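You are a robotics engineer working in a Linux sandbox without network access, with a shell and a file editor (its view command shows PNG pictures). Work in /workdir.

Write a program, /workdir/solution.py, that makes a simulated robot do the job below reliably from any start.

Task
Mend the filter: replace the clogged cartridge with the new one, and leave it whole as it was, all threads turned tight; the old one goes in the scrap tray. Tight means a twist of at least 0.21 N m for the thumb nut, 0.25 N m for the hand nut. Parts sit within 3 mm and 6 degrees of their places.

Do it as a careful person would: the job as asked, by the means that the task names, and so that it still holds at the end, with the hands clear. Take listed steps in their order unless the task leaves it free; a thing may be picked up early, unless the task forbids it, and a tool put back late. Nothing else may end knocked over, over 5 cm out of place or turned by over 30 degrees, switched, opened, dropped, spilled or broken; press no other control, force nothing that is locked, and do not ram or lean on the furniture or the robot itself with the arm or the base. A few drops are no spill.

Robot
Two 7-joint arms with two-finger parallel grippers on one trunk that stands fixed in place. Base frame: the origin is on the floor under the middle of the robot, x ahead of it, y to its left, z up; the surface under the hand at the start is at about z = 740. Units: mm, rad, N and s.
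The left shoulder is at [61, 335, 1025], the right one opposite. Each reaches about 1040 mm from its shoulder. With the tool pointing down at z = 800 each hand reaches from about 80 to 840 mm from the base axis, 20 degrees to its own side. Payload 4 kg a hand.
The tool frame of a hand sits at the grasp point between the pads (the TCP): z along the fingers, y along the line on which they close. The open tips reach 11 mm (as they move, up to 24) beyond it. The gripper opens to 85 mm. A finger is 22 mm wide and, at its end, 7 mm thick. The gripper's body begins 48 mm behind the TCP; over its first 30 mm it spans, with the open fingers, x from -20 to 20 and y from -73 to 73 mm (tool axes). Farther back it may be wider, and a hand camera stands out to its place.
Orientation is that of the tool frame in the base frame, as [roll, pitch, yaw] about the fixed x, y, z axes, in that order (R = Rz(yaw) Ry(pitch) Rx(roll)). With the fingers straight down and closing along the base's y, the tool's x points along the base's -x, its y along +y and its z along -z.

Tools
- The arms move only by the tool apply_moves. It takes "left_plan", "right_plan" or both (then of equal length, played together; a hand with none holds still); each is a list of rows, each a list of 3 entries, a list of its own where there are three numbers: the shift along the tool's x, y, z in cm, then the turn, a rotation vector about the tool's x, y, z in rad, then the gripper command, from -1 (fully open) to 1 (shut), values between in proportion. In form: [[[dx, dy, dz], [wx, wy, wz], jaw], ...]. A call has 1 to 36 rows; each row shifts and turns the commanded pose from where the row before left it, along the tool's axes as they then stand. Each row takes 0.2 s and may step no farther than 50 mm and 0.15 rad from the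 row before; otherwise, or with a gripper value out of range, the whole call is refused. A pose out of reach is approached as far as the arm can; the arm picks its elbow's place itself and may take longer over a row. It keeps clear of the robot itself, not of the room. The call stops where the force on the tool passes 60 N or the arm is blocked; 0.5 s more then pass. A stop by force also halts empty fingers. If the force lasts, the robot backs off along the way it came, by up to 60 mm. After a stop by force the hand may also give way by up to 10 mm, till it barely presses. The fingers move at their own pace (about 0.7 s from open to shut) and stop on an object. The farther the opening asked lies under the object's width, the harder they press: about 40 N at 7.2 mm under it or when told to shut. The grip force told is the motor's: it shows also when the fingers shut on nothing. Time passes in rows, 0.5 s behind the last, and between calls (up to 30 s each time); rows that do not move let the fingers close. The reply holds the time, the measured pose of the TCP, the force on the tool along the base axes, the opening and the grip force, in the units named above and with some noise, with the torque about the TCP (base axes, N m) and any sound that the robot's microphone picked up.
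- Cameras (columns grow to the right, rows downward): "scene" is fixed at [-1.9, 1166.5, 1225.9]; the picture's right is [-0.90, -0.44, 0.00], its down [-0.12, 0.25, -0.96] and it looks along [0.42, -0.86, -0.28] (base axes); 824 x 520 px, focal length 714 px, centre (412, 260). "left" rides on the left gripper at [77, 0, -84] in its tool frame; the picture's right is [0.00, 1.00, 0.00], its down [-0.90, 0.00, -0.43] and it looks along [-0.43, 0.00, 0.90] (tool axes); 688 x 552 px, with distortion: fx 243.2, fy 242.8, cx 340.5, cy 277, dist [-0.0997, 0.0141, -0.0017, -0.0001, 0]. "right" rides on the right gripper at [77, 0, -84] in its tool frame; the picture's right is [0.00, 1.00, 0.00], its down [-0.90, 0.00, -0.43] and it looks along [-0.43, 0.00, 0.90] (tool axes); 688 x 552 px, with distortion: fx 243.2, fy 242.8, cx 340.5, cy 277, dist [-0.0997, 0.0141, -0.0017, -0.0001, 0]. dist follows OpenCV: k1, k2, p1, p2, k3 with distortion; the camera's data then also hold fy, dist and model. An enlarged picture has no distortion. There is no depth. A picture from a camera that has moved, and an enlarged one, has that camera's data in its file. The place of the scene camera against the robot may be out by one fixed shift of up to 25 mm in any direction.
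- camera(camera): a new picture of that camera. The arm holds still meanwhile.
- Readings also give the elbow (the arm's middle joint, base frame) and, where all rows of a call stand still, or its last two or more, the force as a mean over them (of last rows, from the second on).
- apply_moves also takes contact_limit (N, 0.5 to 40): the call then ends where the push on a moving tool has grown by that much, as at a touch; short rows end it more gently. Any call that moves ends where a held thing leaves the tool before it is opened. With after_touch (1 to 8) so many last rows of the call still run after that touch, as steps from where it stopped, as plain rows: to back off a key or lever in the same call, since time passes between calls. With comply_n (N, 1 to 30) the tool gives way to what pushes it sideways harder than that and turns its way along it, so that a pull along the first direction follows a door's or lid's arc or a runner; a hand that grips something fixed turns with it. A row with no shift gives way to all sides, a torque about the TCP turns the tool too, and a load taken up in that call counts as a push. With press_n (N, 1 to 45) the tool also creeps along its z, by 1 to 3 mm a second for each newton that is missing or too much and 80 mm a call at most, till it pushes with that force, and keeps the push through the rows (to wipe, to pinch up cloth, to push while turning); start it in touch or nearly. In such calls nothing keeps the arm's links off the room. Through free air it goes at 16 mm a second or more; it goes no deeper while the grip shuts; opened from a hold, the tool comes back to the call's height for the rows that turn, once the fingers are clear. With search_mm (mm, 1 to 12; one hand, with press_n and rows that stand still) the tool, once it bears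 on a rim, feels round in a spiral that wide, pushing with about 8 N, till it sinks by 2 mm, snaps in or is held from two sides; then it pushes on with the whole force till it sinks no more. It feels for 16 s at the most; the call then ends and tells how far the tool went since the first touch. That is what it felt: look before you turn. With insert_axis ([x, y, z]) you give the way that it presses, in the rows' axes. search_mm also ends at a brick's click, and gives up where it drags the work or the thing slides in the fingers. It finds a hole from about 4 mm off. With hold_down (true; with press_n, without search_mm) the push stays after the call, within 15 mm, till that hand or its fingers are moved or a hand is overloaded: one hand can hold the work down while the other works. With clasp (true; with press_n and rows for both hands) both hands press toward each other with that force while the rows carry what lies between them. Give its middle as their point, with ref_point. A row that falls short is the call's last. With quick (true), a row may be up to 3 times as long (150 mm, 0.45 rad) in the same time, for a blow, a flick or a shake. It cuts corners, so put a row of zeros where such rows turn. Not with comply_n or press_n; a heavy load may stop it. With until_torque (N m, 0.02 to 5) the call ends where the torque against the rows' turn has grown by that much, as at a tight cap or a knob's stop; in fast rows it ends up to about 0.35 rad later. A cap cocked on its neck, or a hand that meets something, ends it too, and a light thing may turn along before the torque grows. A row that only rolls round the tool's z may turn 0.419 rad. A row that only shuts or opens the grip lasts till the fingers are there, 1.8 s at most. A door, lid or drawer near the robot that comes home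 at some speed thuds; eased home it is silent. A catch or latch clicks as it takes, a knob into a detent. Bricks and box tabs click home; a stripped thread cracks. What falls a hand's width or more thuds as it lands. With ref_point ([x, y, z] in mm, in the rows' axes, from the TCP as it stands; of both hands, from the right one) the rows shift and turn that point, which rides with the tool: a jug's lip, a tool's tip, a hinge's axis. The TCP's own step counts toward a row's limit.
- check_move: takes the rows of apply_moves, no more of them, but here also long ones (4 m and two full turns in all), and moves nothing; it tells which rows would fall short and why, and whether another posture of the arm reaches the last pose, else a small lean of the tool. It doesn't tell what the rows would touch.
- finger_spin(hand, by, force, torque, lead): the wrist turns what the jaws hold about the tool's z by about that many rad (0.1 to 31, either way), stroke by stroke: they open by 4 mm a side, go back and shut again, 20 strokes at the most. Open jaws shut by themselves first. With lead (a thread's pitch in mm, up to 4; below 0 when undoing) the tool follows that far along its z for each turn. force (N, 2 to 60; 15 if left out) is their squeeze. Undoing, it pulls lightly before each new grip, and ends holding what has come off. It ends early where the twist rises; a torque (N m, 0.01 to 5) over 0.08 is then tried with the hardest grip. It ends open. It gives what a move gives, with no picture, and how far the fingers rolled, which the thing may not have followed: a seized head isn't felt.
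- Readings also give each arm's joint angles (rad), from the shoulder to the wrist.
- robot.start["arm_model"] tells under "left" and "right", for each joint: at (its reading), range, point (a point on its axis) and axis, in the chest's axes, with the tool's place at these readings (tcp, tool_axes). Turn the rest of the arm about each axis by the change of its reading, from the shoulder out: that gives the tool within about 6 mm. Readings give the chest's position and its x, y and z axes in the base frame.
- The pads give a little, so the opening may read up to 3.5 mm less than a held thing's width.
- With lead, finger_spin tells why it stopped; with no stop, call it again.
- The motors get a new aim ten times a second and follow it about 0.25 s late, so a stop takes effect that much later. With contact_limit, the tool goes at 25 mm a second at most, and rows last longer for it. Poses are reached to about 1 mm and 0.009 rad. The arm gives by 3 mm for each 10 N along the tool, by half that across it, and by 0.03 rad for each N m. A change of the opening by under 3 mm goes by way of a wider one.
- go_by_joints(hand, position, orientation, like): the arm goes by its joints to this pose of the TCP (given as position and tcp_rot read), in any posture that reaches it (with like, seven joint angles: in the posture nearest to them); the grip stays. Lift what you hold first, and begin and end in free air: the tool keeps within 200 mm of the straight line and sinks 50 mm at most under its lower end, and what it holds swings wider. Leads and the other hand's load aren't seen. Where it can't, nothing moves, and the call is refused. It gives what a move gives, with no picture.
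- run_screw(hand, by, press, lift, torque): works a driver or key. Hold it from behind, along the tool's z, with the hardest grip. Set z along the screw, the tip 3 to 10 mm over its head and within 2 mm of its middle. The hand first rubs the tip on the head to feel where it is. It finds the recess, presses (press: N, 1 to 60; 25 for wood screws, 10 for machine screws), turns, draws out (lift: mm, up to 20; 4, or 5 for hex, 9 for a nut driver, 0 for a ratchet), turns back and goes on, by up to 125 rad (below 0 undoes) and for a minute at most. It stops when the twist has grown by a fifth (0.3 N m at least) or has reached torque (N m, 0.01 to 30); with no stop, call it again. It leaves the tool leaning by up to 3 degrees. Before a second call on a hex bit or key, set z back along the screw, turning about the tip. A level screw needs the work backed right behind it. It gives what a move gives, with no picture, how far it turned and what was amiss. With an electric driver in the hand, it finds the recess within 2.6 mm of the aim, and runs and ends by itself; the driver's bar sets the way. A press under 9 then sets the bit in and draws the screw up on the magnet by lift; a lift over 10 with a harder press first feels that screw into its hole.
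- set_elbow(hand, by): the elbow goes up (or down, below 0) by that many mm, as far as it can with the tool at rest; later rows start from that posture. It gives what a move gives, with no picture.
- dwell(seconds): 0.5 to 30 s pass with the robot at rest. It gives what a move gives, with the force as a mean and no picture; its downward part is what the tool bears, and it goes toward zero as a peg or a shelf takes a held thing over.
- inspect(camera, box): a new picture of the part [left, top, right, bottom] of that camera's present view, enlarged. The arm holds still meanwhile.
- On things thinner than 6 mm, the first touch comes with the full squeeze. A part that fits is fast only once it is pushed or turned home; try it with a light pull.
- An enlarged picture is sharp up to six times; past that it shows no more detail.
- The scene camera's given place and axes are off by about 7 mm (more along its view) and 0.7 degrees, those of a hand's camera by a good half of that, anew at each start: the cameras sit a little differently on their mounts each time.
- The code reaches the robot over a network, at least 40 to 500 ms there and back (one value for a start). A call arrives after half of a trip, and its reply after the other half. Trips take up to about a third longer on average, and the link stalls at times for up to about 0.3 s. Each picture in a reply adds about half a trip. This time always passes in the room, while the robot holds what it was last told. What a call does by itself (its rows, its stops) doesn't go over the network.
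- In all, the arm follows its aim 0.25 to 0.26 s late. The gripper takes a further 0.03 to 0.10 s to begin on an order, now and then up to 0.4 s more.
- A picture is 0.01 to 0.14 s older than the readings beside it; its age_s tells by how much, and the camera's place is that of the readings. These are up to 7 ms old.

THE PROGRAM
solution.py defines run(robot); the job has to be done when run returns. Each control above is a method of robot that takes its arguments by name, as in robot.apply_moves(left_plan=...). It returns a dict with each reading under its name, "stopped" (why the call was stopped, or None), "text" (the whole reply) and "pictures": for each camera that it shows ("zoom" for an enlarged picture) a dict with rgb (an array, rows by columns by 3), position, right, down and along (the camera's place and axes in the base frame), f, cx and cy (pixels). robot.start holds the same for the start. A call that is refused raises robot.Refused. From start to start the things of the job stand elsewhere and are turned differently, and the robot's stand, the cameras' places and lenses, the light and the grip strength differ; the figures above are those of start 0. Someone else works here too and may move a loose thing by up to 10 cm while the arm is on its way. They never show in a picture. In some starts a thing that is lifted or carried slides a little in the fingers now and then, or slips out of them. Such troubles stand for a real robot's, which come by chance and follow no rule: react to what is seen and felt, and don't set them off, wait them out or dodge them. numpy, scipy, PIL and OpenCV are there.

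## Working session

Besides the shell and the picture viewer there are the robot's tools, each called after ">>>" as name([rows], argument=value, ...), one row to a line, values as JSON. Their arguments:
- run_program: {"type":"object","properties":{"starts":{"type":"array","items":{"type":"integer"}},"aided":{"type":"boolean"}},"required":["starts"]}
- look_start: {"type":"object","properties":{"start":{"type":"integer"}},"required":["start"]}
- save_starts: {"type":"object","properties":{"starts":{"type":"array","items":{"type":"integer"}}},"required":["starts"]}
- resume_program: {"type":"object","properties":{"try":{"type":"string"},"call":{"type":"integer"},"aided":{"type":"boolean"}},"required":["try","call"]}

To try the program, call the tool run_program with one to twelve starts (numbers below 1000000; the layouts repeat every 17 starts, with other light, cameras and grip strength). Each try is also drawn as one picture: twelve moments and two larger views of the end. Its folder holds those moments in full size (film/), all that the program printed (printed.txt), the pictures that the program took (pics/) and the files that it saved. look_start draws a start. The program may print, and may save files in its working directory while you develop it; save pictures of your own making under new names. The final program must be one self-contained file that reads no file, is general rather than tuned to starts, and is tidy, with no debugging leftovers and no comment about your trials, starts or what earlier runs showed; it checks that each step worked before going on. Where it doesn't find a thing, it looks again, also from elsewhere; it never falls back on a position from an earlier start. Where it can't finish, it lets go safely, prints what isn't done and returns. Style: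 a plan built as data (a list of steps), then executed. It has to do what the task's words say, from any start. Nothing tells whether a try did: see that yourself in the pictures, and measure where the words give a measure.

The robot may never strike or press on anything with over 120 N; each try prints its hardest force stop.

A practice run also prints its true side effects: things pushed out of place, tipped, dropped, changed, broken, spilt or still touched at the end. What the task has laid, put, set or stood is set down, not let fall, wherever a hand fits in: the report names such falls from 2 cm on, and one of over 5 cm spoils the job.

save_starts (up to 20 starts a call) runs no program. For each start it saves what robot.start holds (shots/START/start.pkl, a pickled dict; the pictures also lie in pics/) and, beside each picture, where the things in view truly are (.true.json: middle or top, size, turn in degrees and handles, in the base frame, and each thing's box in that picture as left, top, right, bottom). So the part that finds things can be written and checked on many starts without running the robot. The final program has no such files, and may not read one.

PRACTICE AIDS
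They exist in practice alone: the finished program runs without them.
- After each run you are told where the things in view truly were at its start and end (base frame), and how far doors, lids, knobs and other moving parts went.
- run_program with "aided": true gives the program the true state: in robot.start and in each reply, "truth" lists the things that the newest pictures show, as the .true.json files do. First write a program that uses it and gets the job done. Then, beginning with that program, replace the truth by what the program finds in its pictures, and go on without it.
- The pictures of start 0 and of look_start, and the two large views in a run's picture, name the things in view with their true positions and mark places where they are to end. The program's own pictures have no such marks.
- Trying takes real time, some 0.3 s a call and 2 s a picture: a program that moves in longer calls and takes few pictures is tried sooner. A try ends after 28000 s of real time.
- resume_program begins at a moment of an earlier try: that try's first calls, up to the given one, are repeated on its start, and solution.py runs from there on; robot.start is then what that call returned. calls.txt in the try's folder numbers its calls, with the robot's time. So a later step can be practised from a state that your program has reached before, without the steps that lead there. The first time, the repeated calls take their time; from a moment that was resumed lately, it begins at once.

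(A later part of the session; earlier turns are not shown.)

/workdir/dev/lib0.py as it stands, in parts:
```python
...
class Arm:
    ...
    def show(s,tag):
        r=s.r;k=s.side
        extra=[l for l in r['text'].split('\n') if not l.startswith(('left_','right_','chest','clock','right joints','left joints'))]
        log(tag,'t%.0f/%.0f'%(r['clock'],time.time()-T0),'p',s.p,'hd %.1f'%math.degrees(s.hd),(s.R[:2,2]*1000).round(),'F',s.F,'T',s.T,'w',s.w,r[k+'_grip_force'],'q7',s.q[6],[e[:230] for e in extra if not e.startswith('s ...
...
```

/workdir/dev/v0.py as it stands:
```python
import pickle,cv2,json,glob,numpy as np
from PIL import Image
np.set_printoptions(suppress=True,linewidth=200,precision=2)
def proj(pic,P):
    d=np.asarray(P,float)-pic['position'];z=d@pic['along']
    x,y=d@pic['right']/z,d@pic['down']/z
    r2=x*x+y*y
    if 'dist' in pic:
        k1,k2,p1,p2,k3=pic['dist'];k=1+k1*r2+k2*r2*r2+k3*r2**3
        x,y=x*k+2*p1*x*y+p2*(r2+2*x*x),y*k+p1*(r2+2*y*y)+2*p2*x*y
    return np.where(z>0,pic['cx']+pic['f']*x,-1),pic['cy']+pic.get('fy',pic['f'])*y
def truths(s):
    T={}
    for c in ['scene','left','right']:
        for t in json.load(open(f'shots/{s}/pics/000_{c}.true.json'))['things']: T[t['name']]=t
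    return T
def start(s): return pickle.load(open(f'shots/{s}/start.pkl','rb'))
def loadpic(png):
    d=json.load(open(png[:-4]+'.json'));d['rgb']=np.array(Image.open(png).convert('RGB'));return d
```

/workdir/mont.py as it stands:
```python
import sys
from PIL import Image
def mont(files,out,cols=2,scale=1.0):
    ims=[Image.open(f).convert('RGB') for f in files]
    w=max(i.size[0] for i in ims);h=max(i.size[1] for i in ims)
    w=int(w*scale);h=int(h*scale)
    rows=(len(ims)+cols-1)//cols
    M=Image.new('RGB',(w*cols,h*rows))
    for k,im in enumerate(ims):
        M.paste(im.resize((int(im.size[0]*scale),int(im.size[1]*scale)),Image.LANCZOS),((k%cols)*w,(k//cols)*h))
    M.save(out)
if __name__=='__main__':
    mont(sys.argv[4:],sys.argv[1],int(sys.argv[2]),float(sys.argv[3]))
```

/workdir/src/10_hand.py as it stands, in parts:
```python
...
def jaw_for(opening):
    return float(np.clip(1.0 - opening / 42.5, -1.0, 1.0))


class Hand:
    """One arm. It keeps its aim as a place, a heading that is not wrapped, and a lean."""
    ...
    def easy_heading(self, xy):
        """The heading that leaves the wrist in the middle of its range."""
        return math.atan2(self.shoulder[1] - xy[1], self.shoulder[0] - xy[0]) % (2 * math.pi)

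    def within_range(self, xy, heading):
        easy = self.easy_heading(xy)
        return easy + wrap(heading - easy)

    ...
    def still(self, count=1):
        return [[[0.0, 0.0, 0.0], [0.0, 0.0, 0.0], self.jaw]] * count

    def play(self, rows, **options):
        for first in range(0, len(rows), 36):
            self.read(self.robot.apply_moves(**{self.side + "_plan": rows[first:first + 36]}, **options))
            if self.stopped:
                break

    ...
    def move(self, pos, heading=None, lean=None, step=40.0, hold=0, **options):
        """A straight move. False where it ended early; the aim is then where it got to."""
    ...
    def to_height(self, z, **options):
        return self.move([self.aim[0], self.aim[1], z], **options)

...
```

```bash
cd /workdir; cut -c1-190 runs/010_start2/log.txt | tail -n 42; echo; cut -c1-190 runs/010_start4/log.txt | tail -n +22
```

```text
[0/0]    T filter head [609.0, 56.0, 827.0] yaw -82.0 tilt 0
[0/0]    T new cartridge [426.0, 284.0, 778.0] yaw 105.0 tilt 0
[0/0]    T carbon cartridge [614.0, 20.0, 804.0] yaw -82.0 tilt 0
[0/0]    T clamp bar [609.0, 56.0, 841.0] yaw -82.0 tilt 0
[0/0]    T filter cover [609.0, 56.0, 829.0] yaw -82.0 tilt 0
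[0/0]    T sealing washer [609.0, 56.0, 898.0] yaw -82.0 tilt 0
[0/0]    T thumb nut [609.0, 56.0, 854.0] yaw -82.0 tilt 0
[0/0]    T hand nut [609.0, 56.0, 913.0] yaw -82.0 tilt 0
[0/0]    T clogged cartridge [604.0, 91.0, 804.0] yaw -82.0 tilt 0
[0/0]    T scrap tray [533.0, -257.0, 757.0] yaw -104.0 tilt 0
[0/0] STEP survey None
[18/6]    T filter leaflet [775.0, 415.0, 873.0] yaw -79.0 tilt 0
[35/18]    see hand nut [609.6  54.9] moved [ 0.6 -2.1] err [ 0.6 -1.1] swell 0.01 share 1.00
[38/20]    see hand nut [609.5  55.1] moved [-0.1  0.2] err [ 0.5 -0.9] swell 0.02 share 1.00
[40/22]    see hand nut [609.7  54.5] moved [ 0.1 -0.4] err [ 0.7 -1.5] swell 0.03 share 1.00
[45/24]    see hand nut [606.9  55.5] moved [-2.7  0.7] err [-2.1 -0.5] swell -0.10 share 0.98
[47/26]    see hand nut [607.1  55.2] moved [-2.6  0.4] err [-1.9 -0.8] swell 0.02 share 1.00
[54/28]    see hand nut [609.5  57.5] moved [-0.1  2.6] err [0.5 1.5] swell -0.10 share 1.00
[56/30]    see hand nut [609.6  57.6] moved [-0.   2.7] err [0.6 1.6] swell -0.12 share 0.97
[56/30] calibrated [-1.69 -0.64 -0.52 -0.    0.    0.  ] [608.57  56.03] 0.2 6
[63/35]    see new cartridge [425.5 284.1] moved [-3.5 -0.9] err [-0.5  0.1] swell 0.03 share 1.00
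[63/35] survey [608.57  56.03] (array([ 536.29, -256.32]), 1.3258177307567967) dict_values([array([425.5 , 284.13])]) [('filter cover', array([555., 411.])), ('clamp bar', array([465., 603.]
[63/35] STEP unscrew hand nut
[71/38]    see hand nut [608.6  55.8] moved [ 0.1 -0.2] err [-0.4 -0.2] swell -0.07 share 0.99
[149/70] pull 930.2 [ 3.37 -1.84 -3.48] 37.5
[166/77] pull 931.0 [ 4.5   0.97 -2.66] 38.1
[182/84] pull 931.8 [ 0.72 -0.04 -3.54] 37.4
[202/93] pull 932.6 [-0.63  0.06  0.47] 37.6
[213/100]    T held hand nut [ -0.3  -0.1 -13.4] tilt 0 foot 0.6
[215/101]    heard: 01], [0.0001, 1.0, -0.0001], [-0.0001, 0.0001, 1.0]] | heard: thud
[215/101] TROUBLE the hand nut slipped out of the fingers
[215/102]    T hand nut [202.0, -62.0, 68.0] yaw -81.0 tilt 122
[215/102] STEP unscrew hand nut
[217/103]    heard:  [[1.0, 0.0, 0.0], [0.0, 1.0, 0.0], [0.0, 0.0, 1.0]] | heard: thud
[222/106]    T hand nut [156.0, -84.0, 65.0] yaw -55.0 tilt 90
[222/106]    see hand nut NONE
[222/106] TROUBLE the hand nut is not where it was
[222/107] STEP unscrew hand nut
[225/109]    see hand nut [596.8  53.6] moved [-11.7  -2.4] err [440.8 137.6] swell 0.60 share 0.58
[241/120] TROUBLE the fingers did not close on the hand nut
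[241/121] END

[52/35] survey [354.08 171.87] (array([ 401.98, -128.62]), 1.3854484375667064) dict_values([array([231.85, 365.4 ])]) [('filter cover', array([444., 378.])), ('clamp bar', array([327., 555.]
[52/35] STEP unscrew hand nut
[60/38]    see hand nut [354.4 171.9] moved [ 0.3 -0. ] err [-0.6  0.9] swell -0.01 share 0.99
[126/71] pull 930.2 [ 2.37 -2.49 -5.49] 37.8
[140/78] pull 931.0 [ 2.69 -2.6  -5.6 ] 37.9
[154/86] pull 931.8 [ 3.46  1.83 -7.27] 37.2
[168/93] pull 932.6 [-0.23 -0.42 -0.24] 37.8
[178/100]    T held hand nut [ -0.    0.2 -14.2] tilt 0 foot -0.2
[181/103]    T held hand nut [  0.5  -0.2 -14. ] tilt 0 foot -1.0
[181/103]    see hand nut [504.8  29.9] moved [-0.5  0.4] err [-0.2 -0.1] swell -0.11 share 1.00
[181/103] hold hand nut [ 0.65 -0.02] (-0.11, np.float64(1.0)) 37.8
[183/104] lower hand nut 0.5 [-0.3  0.6  0.4] stopped in row 5 (left hand): the force on the tool changed by as much as was asked; the commanded pose now lies on the row's line, as far along
[186/106] STEP take_off sealing washer
[192/110]    T hand nut [506.0, 29.0, 750.0] yaw -74.0 tilt 0
[192/110]    see sealing washer [353.9 171.8] moved [-0.2 -0.1] err [-1.1  0.8] swell -0.23 share 1.00
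[206/121]    T held sealing washer [ -1.2   0.2 -20.3] tilt 0 foot 0.2
[210/124]    T held sealing washer [ -1.    0.6 -19.4] tilt 0 foot 0.1
[210/124]    see sealing washer [529.5 579.6] moved [-0.3  0.5] err [-1.5  0.6] swell -0.28 share 0.86
[210/124] hold sealing washer [ 0.04 -0.57] (-0.28, np.float64(0.86)) 27.1
[212/125] lower sealing washer -0.4 [-0.1 -0.2  0.1] stopped in row 5 (left hand): the force on the tool changed by as much as was asked; the commanded pose now lies on the row's line, as fa
[215/127] STEP take_off filter cover
[222/131]    T sealing washer [530.0, 579.0, 745.0] yaw 0.0 tilt 0
[222/131]    see filter cover [354. 172.] moved [-0.1  0.1] err [-1. -0.] swell -0.06 share 1.00
[233/138]    stopped: stopped in row 9 (left hand): the held thing left the tool; the commanded pose is now the measured one
[233/138] TROUBLE the filter cover slipped out of the fingers
[233/139] STEP take_off filter cover
[234/141]    see filter cover [354.2 172.2] moved [0.2 0.3] err [-0.8  0.2] swell -0.08 share 1.00
[250/151]    T held filter cover [ -0.3  -0.5 -70.2] tilt 0 foot -0.7
[255/154]    T held filter cover [ -0.2   0.3 -69.7] tilt 0 foot -0.2
[255/154]    see filter cover [441.6 379.7] moved [-0.2  0.4] err [-0.4  0.7] swell -0.12 share 0.97
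[255/154] hold filter cover [ 0.11 -0.45] (-0.12, np.float64(0.97)) 43.0
[257/155] lower filter cover 0.6 [-1.2  0.3 -2.1] stopped in row 5 (left hand): the force on the tool changed by as much as was asked; the commanded pose now lies on the row's line, as far a
[260/157] STEP gauge None
[265/161]    T filter cover [445.0, 378.0, 803.0] yaw -15.0 tilt 0
[265/162]    see clamp bar [354.7 171.7] moved [ 0.6 -0.1] err [-0.3  0.7] swell 0.08 share 0.78
[265/162] gauge 124.59182374069393 [ 0.59 -0.13] 0.7763157894736842
[265/162] STEP unscrew thumb nut
[272/165]    see thumb nut [354.  171.8] moved [-0.  -0.1] err [-1.   0.8] swell -0.06 share 0.74
[343/197] pull 876.8 [ 0.57 -1.08 -2.7 ] 30.2
[360/205] pull 878.0 [ 3.19 -0.26 -5.34] 30.8
[376/213] pull 879.2 [ 1.26 -1.02 -6.2 ] 29.9
[391/220] pull 880.4 [ 0.33 -0.86 -0.77] 30.7
[400/227]    T held thumb nut [  0.7   0.5 -18.5] tilt 0 foot -0.5
[405/230]    T held thumb nut [  1.    0.1 -18.5] tilt 0 foot -0.5
[405/230]    see thumb nut [447.8 553.1] moved [-0.6  0.2] err [-0.2  1.1] swell -0.08 share 0.98
[405/230] hold thumb nut [ 0.1  -0.61] (-0.08, np.float64(0.98)) 30.7
[407/231] lower thumb nut 0.5 [0.7 0.6 0.1] stopped in row 5 (left hand): the force on the tool changed by as much as was asked; the commanded pose now lies on the row's line, as far along a
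[410/233] STEP take_off clamp bar
[417/237]    T thumb nut [448.0, 554.0, 748.0] yaw 15.0 tilt 0
[417/237]    see clamp bar [353.8 171.8] moved [-0.3 -0. ] err [-1.2  0.8] swell 0.04 share 0.89
[435/250]    T held clamp bar [ 29.3   0.7 -21.8] tilt 0 foot -0.8
[438/253]    T held clamp bar [ 29.2  -0.2 -21.6] tilt 0 foot -0.6
[438/253]    see clamp bar [329.1 556.4] moved [1.6 2. ] err [1.1 1.4] swell -0.28 share 0.88
[438/253] hold clamp bar [-2.51 -0.58] (-0.28, np.float64(0.88)) 24.0
[440/254] lower clamp bar 1.0 [-0.4 -0.1  1. ] stopped in row 5 (left hand): the force on the tool changed by as much as was asked; the commanded pose now lies on the row's line, as far alon
[443/256] STEP tell_clogged None
[449/260]    T clamp bar [329.0, 556.0, 745.0] yaw 40.0 tilt 0
[449/260] redder 0.7168727
[449/260] STEP scrap clogged cartridge
[453/263]    see clogged cartridge [333.5 201.5] moved [-0.1  0. ] err [-0.5  0.5] swell -0.40 share 0.91
[476/277]    T held clogged cartridge [ -0.7   0.7 -37.7] tilt 0 foot -0.7
[476/277] tray [ 397.08 -135.06] [ 397.08 -135.06] 0.0
[480/280]    T held clogged cartridge [ -0.    0.3 -37.8] tilt 0 foot -0.8
[480/280]    see clogged cartridge [ 394.9 -136.8] moved [-0.3 -0. ] err [-0.1  0.2] swell -0.54 share 1.00
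[480/280] hold clogged cartridge [0.17 0.26] (-0.54, np.float64(1.0)) 35.6
[484/281] lower clogged cartridge 0.1 [ 0.4  0.1 -0.3] stopped in row 13 (left hand): the force on the tool changed by as much as was asked; the commanded pose now lies on the row's line, as
[486/283] STEP put_on new cartridge
[494/287]    T clogged cartridge [395.0, -136.0, 782.0] yaw -54.0 tilt 0
[494/288]    see new cartridge [231.7 365.2] moved [-2.3 -0.8] err [-0.3  0.2] swell 0.05 share 1.00
[498/291]    see new cartridge [230.9 365.5] moved [-0.7  0.3] err [-1.1  0.5] swell -0.24 share 0.96
[518/307]    T held new cartridge [  0.1   0.1 -37. ] tilt 1 foot 0.0
[521/310]    T held new cartridge [ -0.2  -0.1 -37.4] tilt 0 foot -0.4
[521/310]    see new cartridge [423.7 662.7] moved [-1.2 -0.1] err [-1.3 -0.3] swell -0.31 share 0.84
[521/310] hold new cartridge [ 0.92 -0.7 ] (-0.31, np.float64(0.84)) 35.3
[523/311] lower new cartridge -0.2 [-0.2  0.1  0.1] stopped in row 5 (left hand): the force on the tool changed by as much as was asked; the commanded pose now lies on the row's line, as far
[530/317]    T new cartridge [425.0, 662.0, 778.0] yaw 57.0 tilt 0
[530/318]    see new cartridge [424.8 662.4] moved [ 1.8 -0.6] err [-0.2  0.4] swell 0.07 share 1.00
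[535/321]    see new cartridge [424.3 662.5] moved [-0.5  0. ] err [-0.7  0.5] swell -0.24 share 1.00
[552/334]    T held new cartridge [ -0.8  -0.2 -37.8] tilt 1 foot 0.2
[552/334]    see new cartridge [330.2 201.4] moved [-0.2 -0.1] err [-0.8  0.4] swell -0.39 share 0.87
[552/334] hold new cartridge [0.02 0.23] (-0.39, np.float64(0.87)) 35.3
[564/342] lower new cartridge 0.0 [-0.5 -0.8  0.6] stopped in row 9 (left hand): the force on the tool changed by as much as was asked; the commanded pose now lies on the row's line, as far 
[566/345]    T new cartridge [335.0, 201.0, 804.0] yaw 2.0 tilt 0
[566/345]    see new cartridge [334.1 201.5] moved [0.4 0. ] err [-0.9  0.5] swell -0.33 share 0.78
[566/345] seated new cartridge (array([0.43, 0.02]), -0.33219273550692374, np.float64(0.7777777777777778))
[566/345] STEP put_on clamp bar
[573/350]    see clamp bar [328.9 556.6] moved [-4.1 -1.4] err [-0.1  0.6] swell 0.01 share 1.00
[578/353]    see clamp bar [328.7 556.4] moved [-0.2 -0.1] err [-0.3  0.4] swell -0.00 share 0.88
[595/365]    T held clamp bar [ 31.    0.2 -20.9] tilt 0 foot 0.1
[595/365]    see clamp bar [353.6 173.6] moved [-1.1  1.3] err [-0.4  0.6] swell -0.18 share 1.00
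[595/365] hold clamp bar [1.67 0.14] (-0.18, np.float64(1.0)) 24.1
[603/369] lower clamp bar -0.1 [ 1.6 -2.1  0.2] stopped in row 19 (left hand): the force on the tool changed by as much as was asked; the commanded pose now lies on the row's line, as far al
[606/372]    T clamp bar [354.0, 172.0, 841.0] yaw -56.0 tilt 0
[606/372]    see clamp bar [353.4 172.5] moved [-0.7  0.6] err [-0.6  0.5] swell -0.00 share 0.89
[606/372] seated clamp bar (array([-0.7 ,  0.61]), -0.003346888444376901, np.float64(0.8947368421052632))
[606/372] STEP screw_on thumb nut
[613/377]    see thumb nut [447.8 554.2] moved [-2.2 -0.8] err [-0.2  0.2] swell -0.01 share 0.96
[618/380]    see thumb nut [447.1 553.8] moved [-0.7 -0.4] err [-0.9 -0.2] swell 0.01 share 1.00
[628/388] TROUBLE the thumb nut slipped out of the fingers
[628/389]    T thumb nut [325.0, 609.0, 748.0] yaw 111.0 tilt 180
[628/389] STEP screw_on thumb nut
[629/390]    stopped: stopped in row 1 (left hand): the held thing left the tool; the commanded pose is now the measured one
[629/390] TROUBLE the hand did not get to [ 447.  554. 1045.]: stopped in row 1 (left hand): the held thing left the tool; the commanded pose is now the measured one
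[629/391] STEP screw_on thumb nut
[639/400]    see thumb nut [325.  606.5] moved [-2.   6.5] err [-0.  -2.5] swell -0.10 share 0.94
[648/406]    see thumb nut [325.3 610.1] moved [0.3 3.6] err [0.3 1.1] swell -0.22 share 1.00
[665/419]    T held thumb nut [  1.    0.5 -20.6] tilt 180 foot -2.6
[665/419]    see thumb nut [351.9 178.8] moved [-1.2  3.1] err [-2.1  3.8] swell -0.82 share 0.86
[665/419] hold thumb nut [-3.36  0.16] (-0.82, np.float64(0.86)) 29.7
[674/425] lower thumb nut 3.9 [-1.2  1.4  1. ] stopped in row 15 (left hand): the force on the tool changed by as much as was asked; the commanded pose now lies on the row's line, as far alo
[682/428] stroke 0 [-0.78 -0.27 11.3 ] [-0.3  0.3 -0.5] 0.0 None
[683/429] pull 884.4 [-0.06 -0.02 -0.76] 29.7
[697/436] stroke 1 [ 0.02  0.43 10.7 ] [ 0.6 -0.2  0.8] 0.0 None
[699/437] pull 883.2 [ 0.19 -0.18 -0.22] 25.0
[708/442] TROUBLE the thumb nut slipped out of the fingers
[708/443]    T clamp bar [354.0, 172.0, 841.0] yaw -56.0 tilt 1
[708/443]    T thumb nut [355.0, 172.0, 855.0] yaw -114.0 tilt 177
[708/443] END
```

```bash
cd /workdir && sed -n '94,103p' runs/010_start2/calls.txt; sed -n '132,140p;381,392p' runs/010_start4/calls.txt; grep -o 'survey.*' runs/010_start2/log.txt | tail -1; ls runs/010_start2/pics | grep png | tail -8 | tr '\n' ' '; python3 mont.py /tmp/m.png 3 0.8 runs/010_start2/pics/10[02]_*.png runs/010_start4/pics/139_*.png runs/010_start4/pics/389_*.png runs/010_start4/pics/419_*.png runs/010_start4/pics/443_*.png
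```

```text
94 202.7 s apply_moves
95 203.8 s apply_moves
96 205.5 s apply_moves
97 206.7 s apply_moves
98 211.4 s apply_moves
99 212.8 s apply_moves
100 213.1 s camera
101 214.8 s apply_moves
102 215.1 s camera
103 216.7 s apply_moves
132 223.7 s apply_moves
133 224.7 s apply_moves
134 226.7 s apply_moves
135 227.7 s apply_moves
136 229.1 s apply_moves
137 230.6 s apply_moves
138 232.9 s apply_moves
139 233.0 s camera
140 234.3 s apply_moves
381 619.0 s apply_moves
382 620.1 s apply_moves
383 621.9 s apply_moves
384 622.9 s apply_moves
385 623.9 s apply_moves
386 625.4 s apply_moves
387 626.8 s apply_moves
388 628.2 s apply_moves
389 628.4 s camera
390 629.2 s apply_moves
391 629.4 s camera
392 630.8 s apply_moves
survey [608.57  56.03] (array([ 536.29, -256.32]), 1.3258177307567967) dict_values([array([425.5 , 284.13])]) [('filter cover', array([555., 411.])), ('clamp bar', array([465., 603.])), ('hand nut', array([432.,  18.])), ('thumb nut', array([450., -72.])), ('sealing washer', array([426., 153.]))]
043_zoom.png 047_zoom.png 126_left.png 128_left.png 132_zoom.png 133_left.png 136_zoom.png 149_left.png Traceback (most recent call last):
  File "/workdir/mont.py", line 13, in <module>
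    mont(sys.argv[4:],sys.argv[1],int(sys.argv[2]),float(sys.argv[3]))
    ~~~~^^^^^^^^^^^^^^^^^^^^^^^^^^^^^^^^^^^^^^^^^^^^^^^^^^^^^^^^^^^^^^
  File "/workdir/mont.py", line 4, in mont
    ims=[Image.open(f).convert('RGB') for f in files]
         ~~~~~~~~~~^^^
    fp = builtins.open(filename, "rb")
FileNotFoundError: [Errno 2] No such file or directory: 'runs/010_start2/pics/10[02]_*.png'
```

View /tmp/m.png

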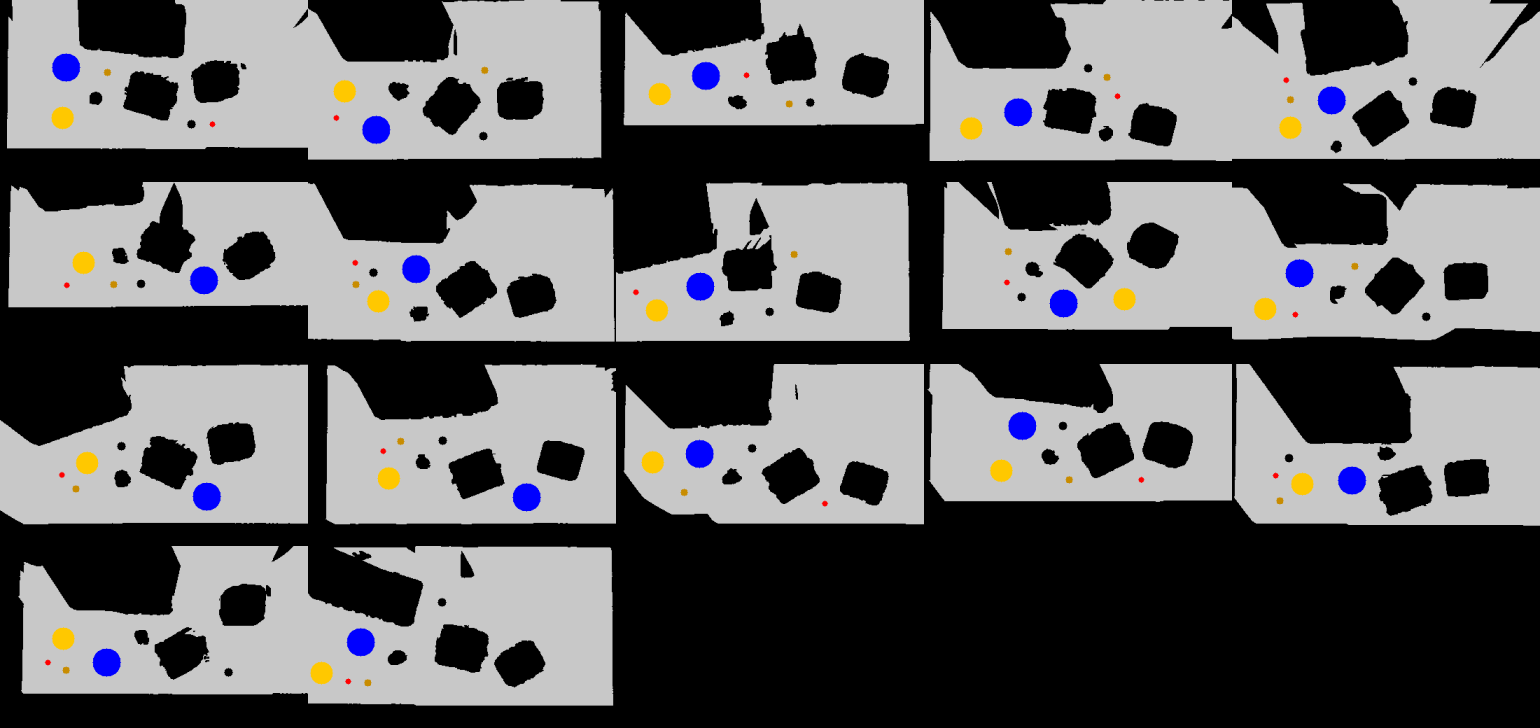

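```bash
cd /workdir && cat >> dev/v0.py <<'E'
def recs(run):
    R=pickle.load(open(f'runs/{run}/recs.pkl','rb'))
    F=sorted((f for f in glob.glob(f'runs/{run}/pics/*.png') if not f.split('/')[-1].startswith('000')),key=lambda f:int(f.split('/')[-1].split('_')[0]))
    if len(F)!=len(R): print('pics',len(F),'recs',len(R))
    for r,f in zip(R,F[len(F)-len(R):] if len(F)>len(R) else F): r['file']=f
    return {r['n']:r for r in R}
E
cat > show.py <<'E'
import sys;sys.path.insert(0,'dev')
from v0 import *
from mont import mont
import os
if os.path.exists('/tmp/m.png'): os.remove('/tmp/m.png')
fs=[]
for a in sys.argv[3:]:
    run,ns=a.split(':');R=recs(run)
    fs+=[R[int(n)]['file'] for n in ns.split(',')]
mont(fs,'/tmp/m.png',int(sys.argv[1]),float(sys.argv[2]))
E
python3 show.py 3 0.7 010_start2:100,102 010_start4:139,389,419,443
```

```text
(no output)
```

View /tmp/m.png

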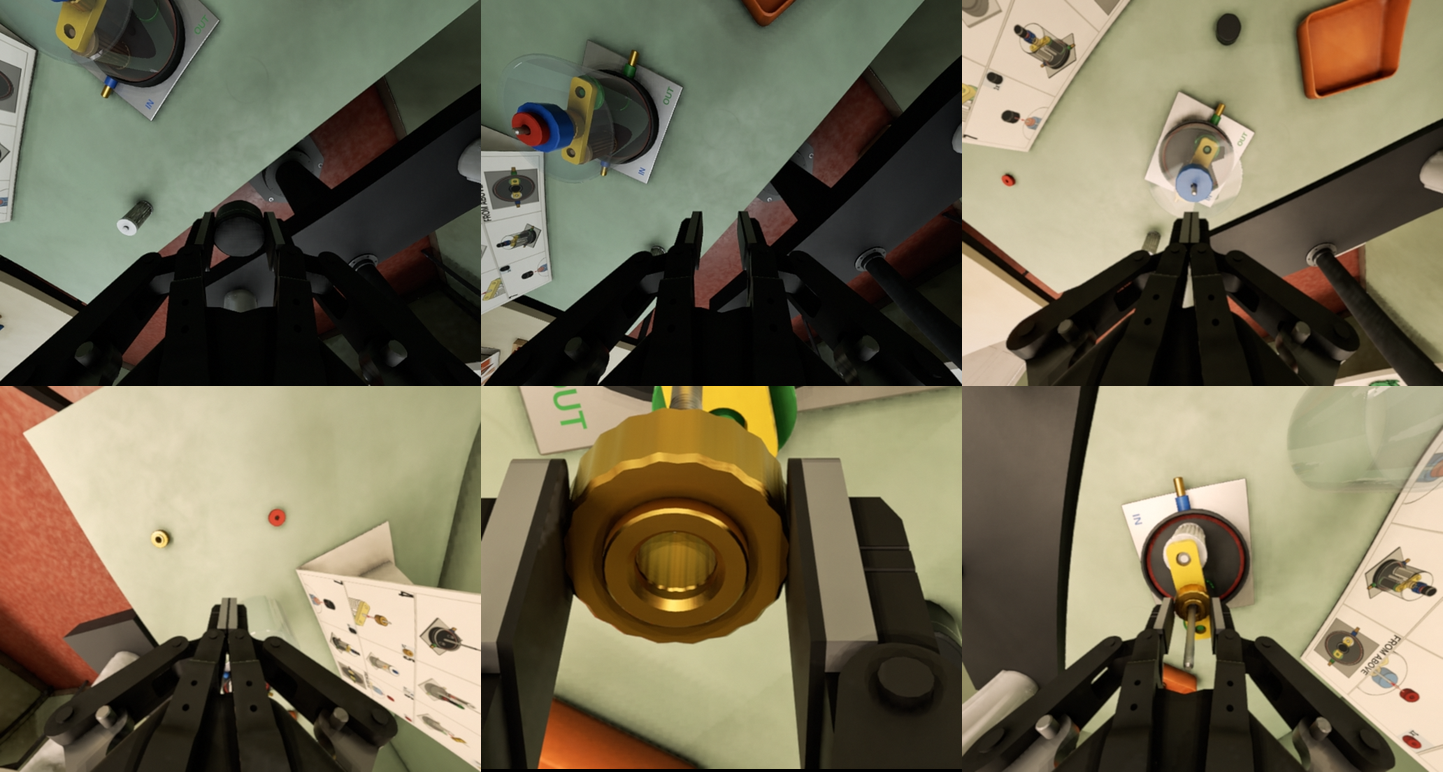

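```bash
cd /workdir
cat > mkexp.py <<'E'
import sys,pickle
d=pickle.load(open('shots/2/start.pkl','rb'))
src=open('src/00_head.py').read()+open('src/10_hand.py').read()
src+=f"\nMODEL={d['arm_model']!r}\nCHEST={d['chest position']!r}\n"
src+='''
np.set_printoptions(suppress=True,linewidth=200,precision=1)
def mk(robot,heading=None):
    r=robot.dwell(seconds=0.5);r['arm_model']=MODEL;r['chest position']=CHEST;robot.start=r
    h=Hand(robot,'left');h.heading=h.within_range(h.pos,h.heading)
    rd=h.read
    def read(r):
        rd(r);print(round(r['clock'],1),h.pos,h.width,r['left_grip_force'],h.force,(r['stopped'] or '')[:70],'THUD' if 'thud' in r['text'] else '')
    h.read=read
    return h
def truth(robot,name,cam='scene'):
    r=robot.camera(camera=cam);print([(t['centre'],t['tilt']) for t in r['truth'] if t['name']==name])
'''
open('solution.py','w').write(src+sys.stdin.read())
E
python3 mkexp.py <<'E'
def run(robot):
    h=mk(robot);h.jaw=jaw_for(38-2.5);h.play(h.still(2))
    h.to_height(947,step=4);h.to_height(957)
    h.move([450,100,957],h.easy_heading([450,100]),hold=2)
    truth(robot,'hand nut')
    for k in range(10):
        h.move([450,100 if k%2 else 20,957],hold=0)
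        truth(robot,'hand nut')
        if h.width<30: break
    h.play(h.still(5));truth(robot,'hand nut')
E
```

```text
(no output)
```

>>> resume_program(try="010_start2", call=94, aided=true)

```text
start 2: the program ran to its end; ended at 230 s after 28 calls; force stops 0; side effects: rf knob is still touched; picture: runs/011_start2/film.png
truly, at the start (base frame, mm): filter head middle [609.0, 56.0, 827.0], turned -82.0 degrees; new cartridge middle [426.0, 284.0, 778.0], turned 105.0 degrees; carbon cartridge middle [614.0, 20.0, 804.0], turned -82.0 degrees; clamp bar middle [609.0, 56.0, 841.0], turned -82.0 degrees; filter cover middle [609.0, 56.0, 829.0], turned -82.0 degrees; sealing washer middle [609.0, 56.0, 898.0], turned -82.0 degrees; thumb nut middle [609.0, 56.0, 854.0], turned -82.0 degrees; hand nut middle [609.0, 56.0, 913.0], turned -82.0 degrees; clogged cartridge middle [604.0, 91.0, 804.0], turned -82.0 degrees; scrap top [533.0, -257.0, 744.0], turned -104.0 degrees; scrap tray middle [533.0, -257.0, 757.0], turned -104.0 degrees
truly, at the end (base frame, mm): filter head middle [609.0, 56.0, 827.0], turned -82.0 degrees; new cartridge middle [426.0, 284.0, 778.0], turned 105.0 degrees; carbon cartridge middle [614.0, 20.0, 804.0], turned -82.0 degrees; clamp bar middle [609.0, 56.0, 841.0], turned -82.0 degrees; filter cover middle [609.0, 56.0, 829.0], turned -82.0 degrees; sealing washer middle [610.0, 56.0, 898.0], turned -82.0 degrees; thumb nut middle [609.0, 56.0, 854.0], turned -82.0 degrees; hand nut middle [452.0, 101.0, 944.0], turned -93.0 degrees; clogged cartridge middle [604.0, 91.0, 804.0], turned -82.0 degrees; scrap top [533.0, -257.0, 744.0], turned -104.0 degrees; scrap tray middle [533.0, -257.0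, 757.0], turned -104.0 degrees
202.5 [609.7  55.5 932.4] 37.8 8.0 [-0.2 -0.   2.2]  
204.1 [609.3  55.8 946.1] 37.8 7.3 [-0.5  0.   0.2]  
205.1 [610.   56.7 956.2] 37.8 7.6 [ 1.  -0.1 -0.5]  
210.0 [449.5 100.4 955.8] 37.8 7.6 [-0.   0.2 -0.4]  
[([450.0, 100.0, 943.0], 0)]
211.7 [450.8  21.5 954.7] 37.8 7.7 [ 1.   0.9 -0.5]  
[([451.0, 21.0, 942.0], 0)]
213.4 [451.2 100.4 953.6] 37.8 7.3 [-1.4 -0.1 -0.1]  
[([452.0, 100.0, 940.0], 0)]
215.1 [452.   22.6 956.8] 37.8 7.3 [ 1.1 -0.3 -0.8]  
[([452.0, 23.0, 943.0], 0)]
216.8 [451.  101.4 956.2] 37.8 6.8 [-1.3 -0.6  0.2]  
[([452.0, 102.0, 943.0], 0)]
218.5 [449.8  17.7 957.2] 37.8 6.6 [ 0.1  0.5 -0.2]  
[([450.0, 18.0, 944.0], 0)]
220.1 [447.3  97.4 959.3] 37.8 7.0 [0.6 0.8 0.3]  
[([448.0, 98.0, 945.0], 0)]
222.0 [449.1  19.9 959.8] 37.8 6.4 [ 0.4  0.7 -1. ]  
[([449.0, 20.0, 947.0], 0)]
223.8 [450.2 101.7 959.4] 37.8 6.3 [-0.4  0.7 -0.3]  
[([451.0, 102.0, 946.0], 0)]
225.4 [452.1  18.9 955.2] 37.8 6.7 [ 1.2 -0.6 -0.4]  
[([451.0, 19.0, 942.0], 0)]
227.1 [451.5 101.1 958. ] 37.8 6.2 [ 0.2 -0.9  0.5]  
[([452.0, 101.0, 944.0], 0)]
229.4 [451.8 100.7 957.6] 37.8 6.6 [-0.2  0.  -0.2]  
[([452.0, 101.0, 944.0], 0)]
```

```bash
cd /workdir && python3 mkexp.py <<'E'
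def run(robot):
    h=mk(robot);h.jaw=1.0;h.play(h.still(2))
    h.to_height(947,step=4);h.to_height(957)
    h.move([450,100,957],h.easy_heading([450,100]),hold=2)
    truth(robot,'hand nut')
    for k in range(8):
        h.move([450,100 if k%2 else 20,957],hold=0)
        truth(robot,'hand nut')
        if h.width<30: break
    h.play(h.still(5));truth(robot,'hand nut')
E
```

```text
(no output)
```

>>> resume_program(try="010_start2", call=94, aided=true)

```text
start 2: the program ran to its end; ended at 227 s after 24 calls; force stops 0; side effects: rf knob is still touched; picture: runs/012_start2/film.png
truly, at the start (base frame, mm): filter head middle [609.0, 56.0, 827.0], turned -82.0 degrees; new cartridge middle [426.0, 284.0, 778.0], turned 105.0 degrees; carbon cartridge middle [614.0, 20.0, 804.0], turned -82.0 degrees; clamp bar middle [609.0, 56.0, 841.0], turned -82.0 degrees; filter cover middle [609.0, 56.0, 829.0], turned -82.0 degrees; sealing washer middle [609.0, 56.0, 898.0], turned -82.0 degrees; thumb nut middle [609.0, 56.0, 854.0], turned -82.0 degrees; hand nut middle [609.0, 56.0, 913.0], turned -82.0 degrees; clogged cartridge middle [604.0, 91.0, 804.0], turned -82.0 degrees; scrap top [533.0, -257.0, 744.0], turned -104.0 degrees; scrap tray middle [533.0, -257.0, 757.0], turned -104.0 degrees
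truly, at the end (base frame, mm): filter head middle [609.0, 56.0, 827.0], turned -82.0 degrees; new cartridge middle [426.0, 284.0, 778.0], turned 105.0 degrees; carbon cartridge middle [614.0, 20.0, 804.0], turned -82.0 degrees; clamp bar middle [609.0, 56.0, 841.0], turned -82.0 degrees; filter cover middle [609.0, 56.0, 829.0], turned -82.0 degrees; sealing washer middle [610.0, 56.0, 898.0], turned -82.0 degrees; thumb nut middle [609.0, 56.0, 854.0], turned -82.0 degrees; hand nut middle [450.0, 100.0, 946.0], turned -96.0 degrees; clogged cartridge middle [604.0, 91.0, 804.0], turned -82.0 degrees; scrap tray middle [533.0, -257.0, 757.0], turned -104.0 degrees
202.6 [609.7  55.4 932.5] 37.8 33.0 [-0.2 -0.   2.3]  
204.2 [609.7  56.  945.9] 37.8 32.4 [-0.8  0.5  0. ]  
205.3 [610.1  56.6 956.7] 37.8 33.3 [0.1 0.9 0.4]  
210.1 [449.8 100.1 955.3] 37.8 32.9 [ 0.  -0.2 -0.5]  
[([450.0, 100.0, 942.0], 0)]
211.8 [451.4  20.6 954.6] 37.8 33.1 [ 0.6  0.5 -0.8]  
[([451.0, 20.0, 941.0], 0)]
213.5 [451.3 100.3 953.9] 37.8 32.0 [ 0.  -0.5  0.2]  
[([452.0, 100.0, 940.0], 0)]
215.2 [452.6  23.  957.6] 37.8 33.2 [-0.8  0.4 -0.8]  
[([453.0, 23.0, 944.0], 0)]
216.9 [450.8 102.2 955.5] 37.8 32.7 [0.1 0.2 0.1]  
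[([451.0, 102.0, 942.0], 0)]
218.6 [450.3  18.  957.8] 37.8 32.9 [ 1.1 -0.2  0. ]  
[([450.0, 18.0, 944.0], 0)]
220.3 [447.4  97.9 958.9] 37.8 32.8 [-1.1 -1.  -0.3]  
[([448.0, 97.0, 945.0], 0)]
222.0 [449.4  20.4 960.2] 37.8 33.2 [ 0.4 -0.5 -0.4]  
[([450.0, 20.0, 947.0], 0)]
223.7 [449.7 101.  959.2] 37.8 32.6 [ 0.5 -0.1  0. ]  
[([450.0, 101.0, 946.0], 0)]
226.0 [450.  100.7 958.9] 37.8 33.1 [-0.1  0.1 -0.1]  
[([450.0, 100.0, 946.0], 0)]
```

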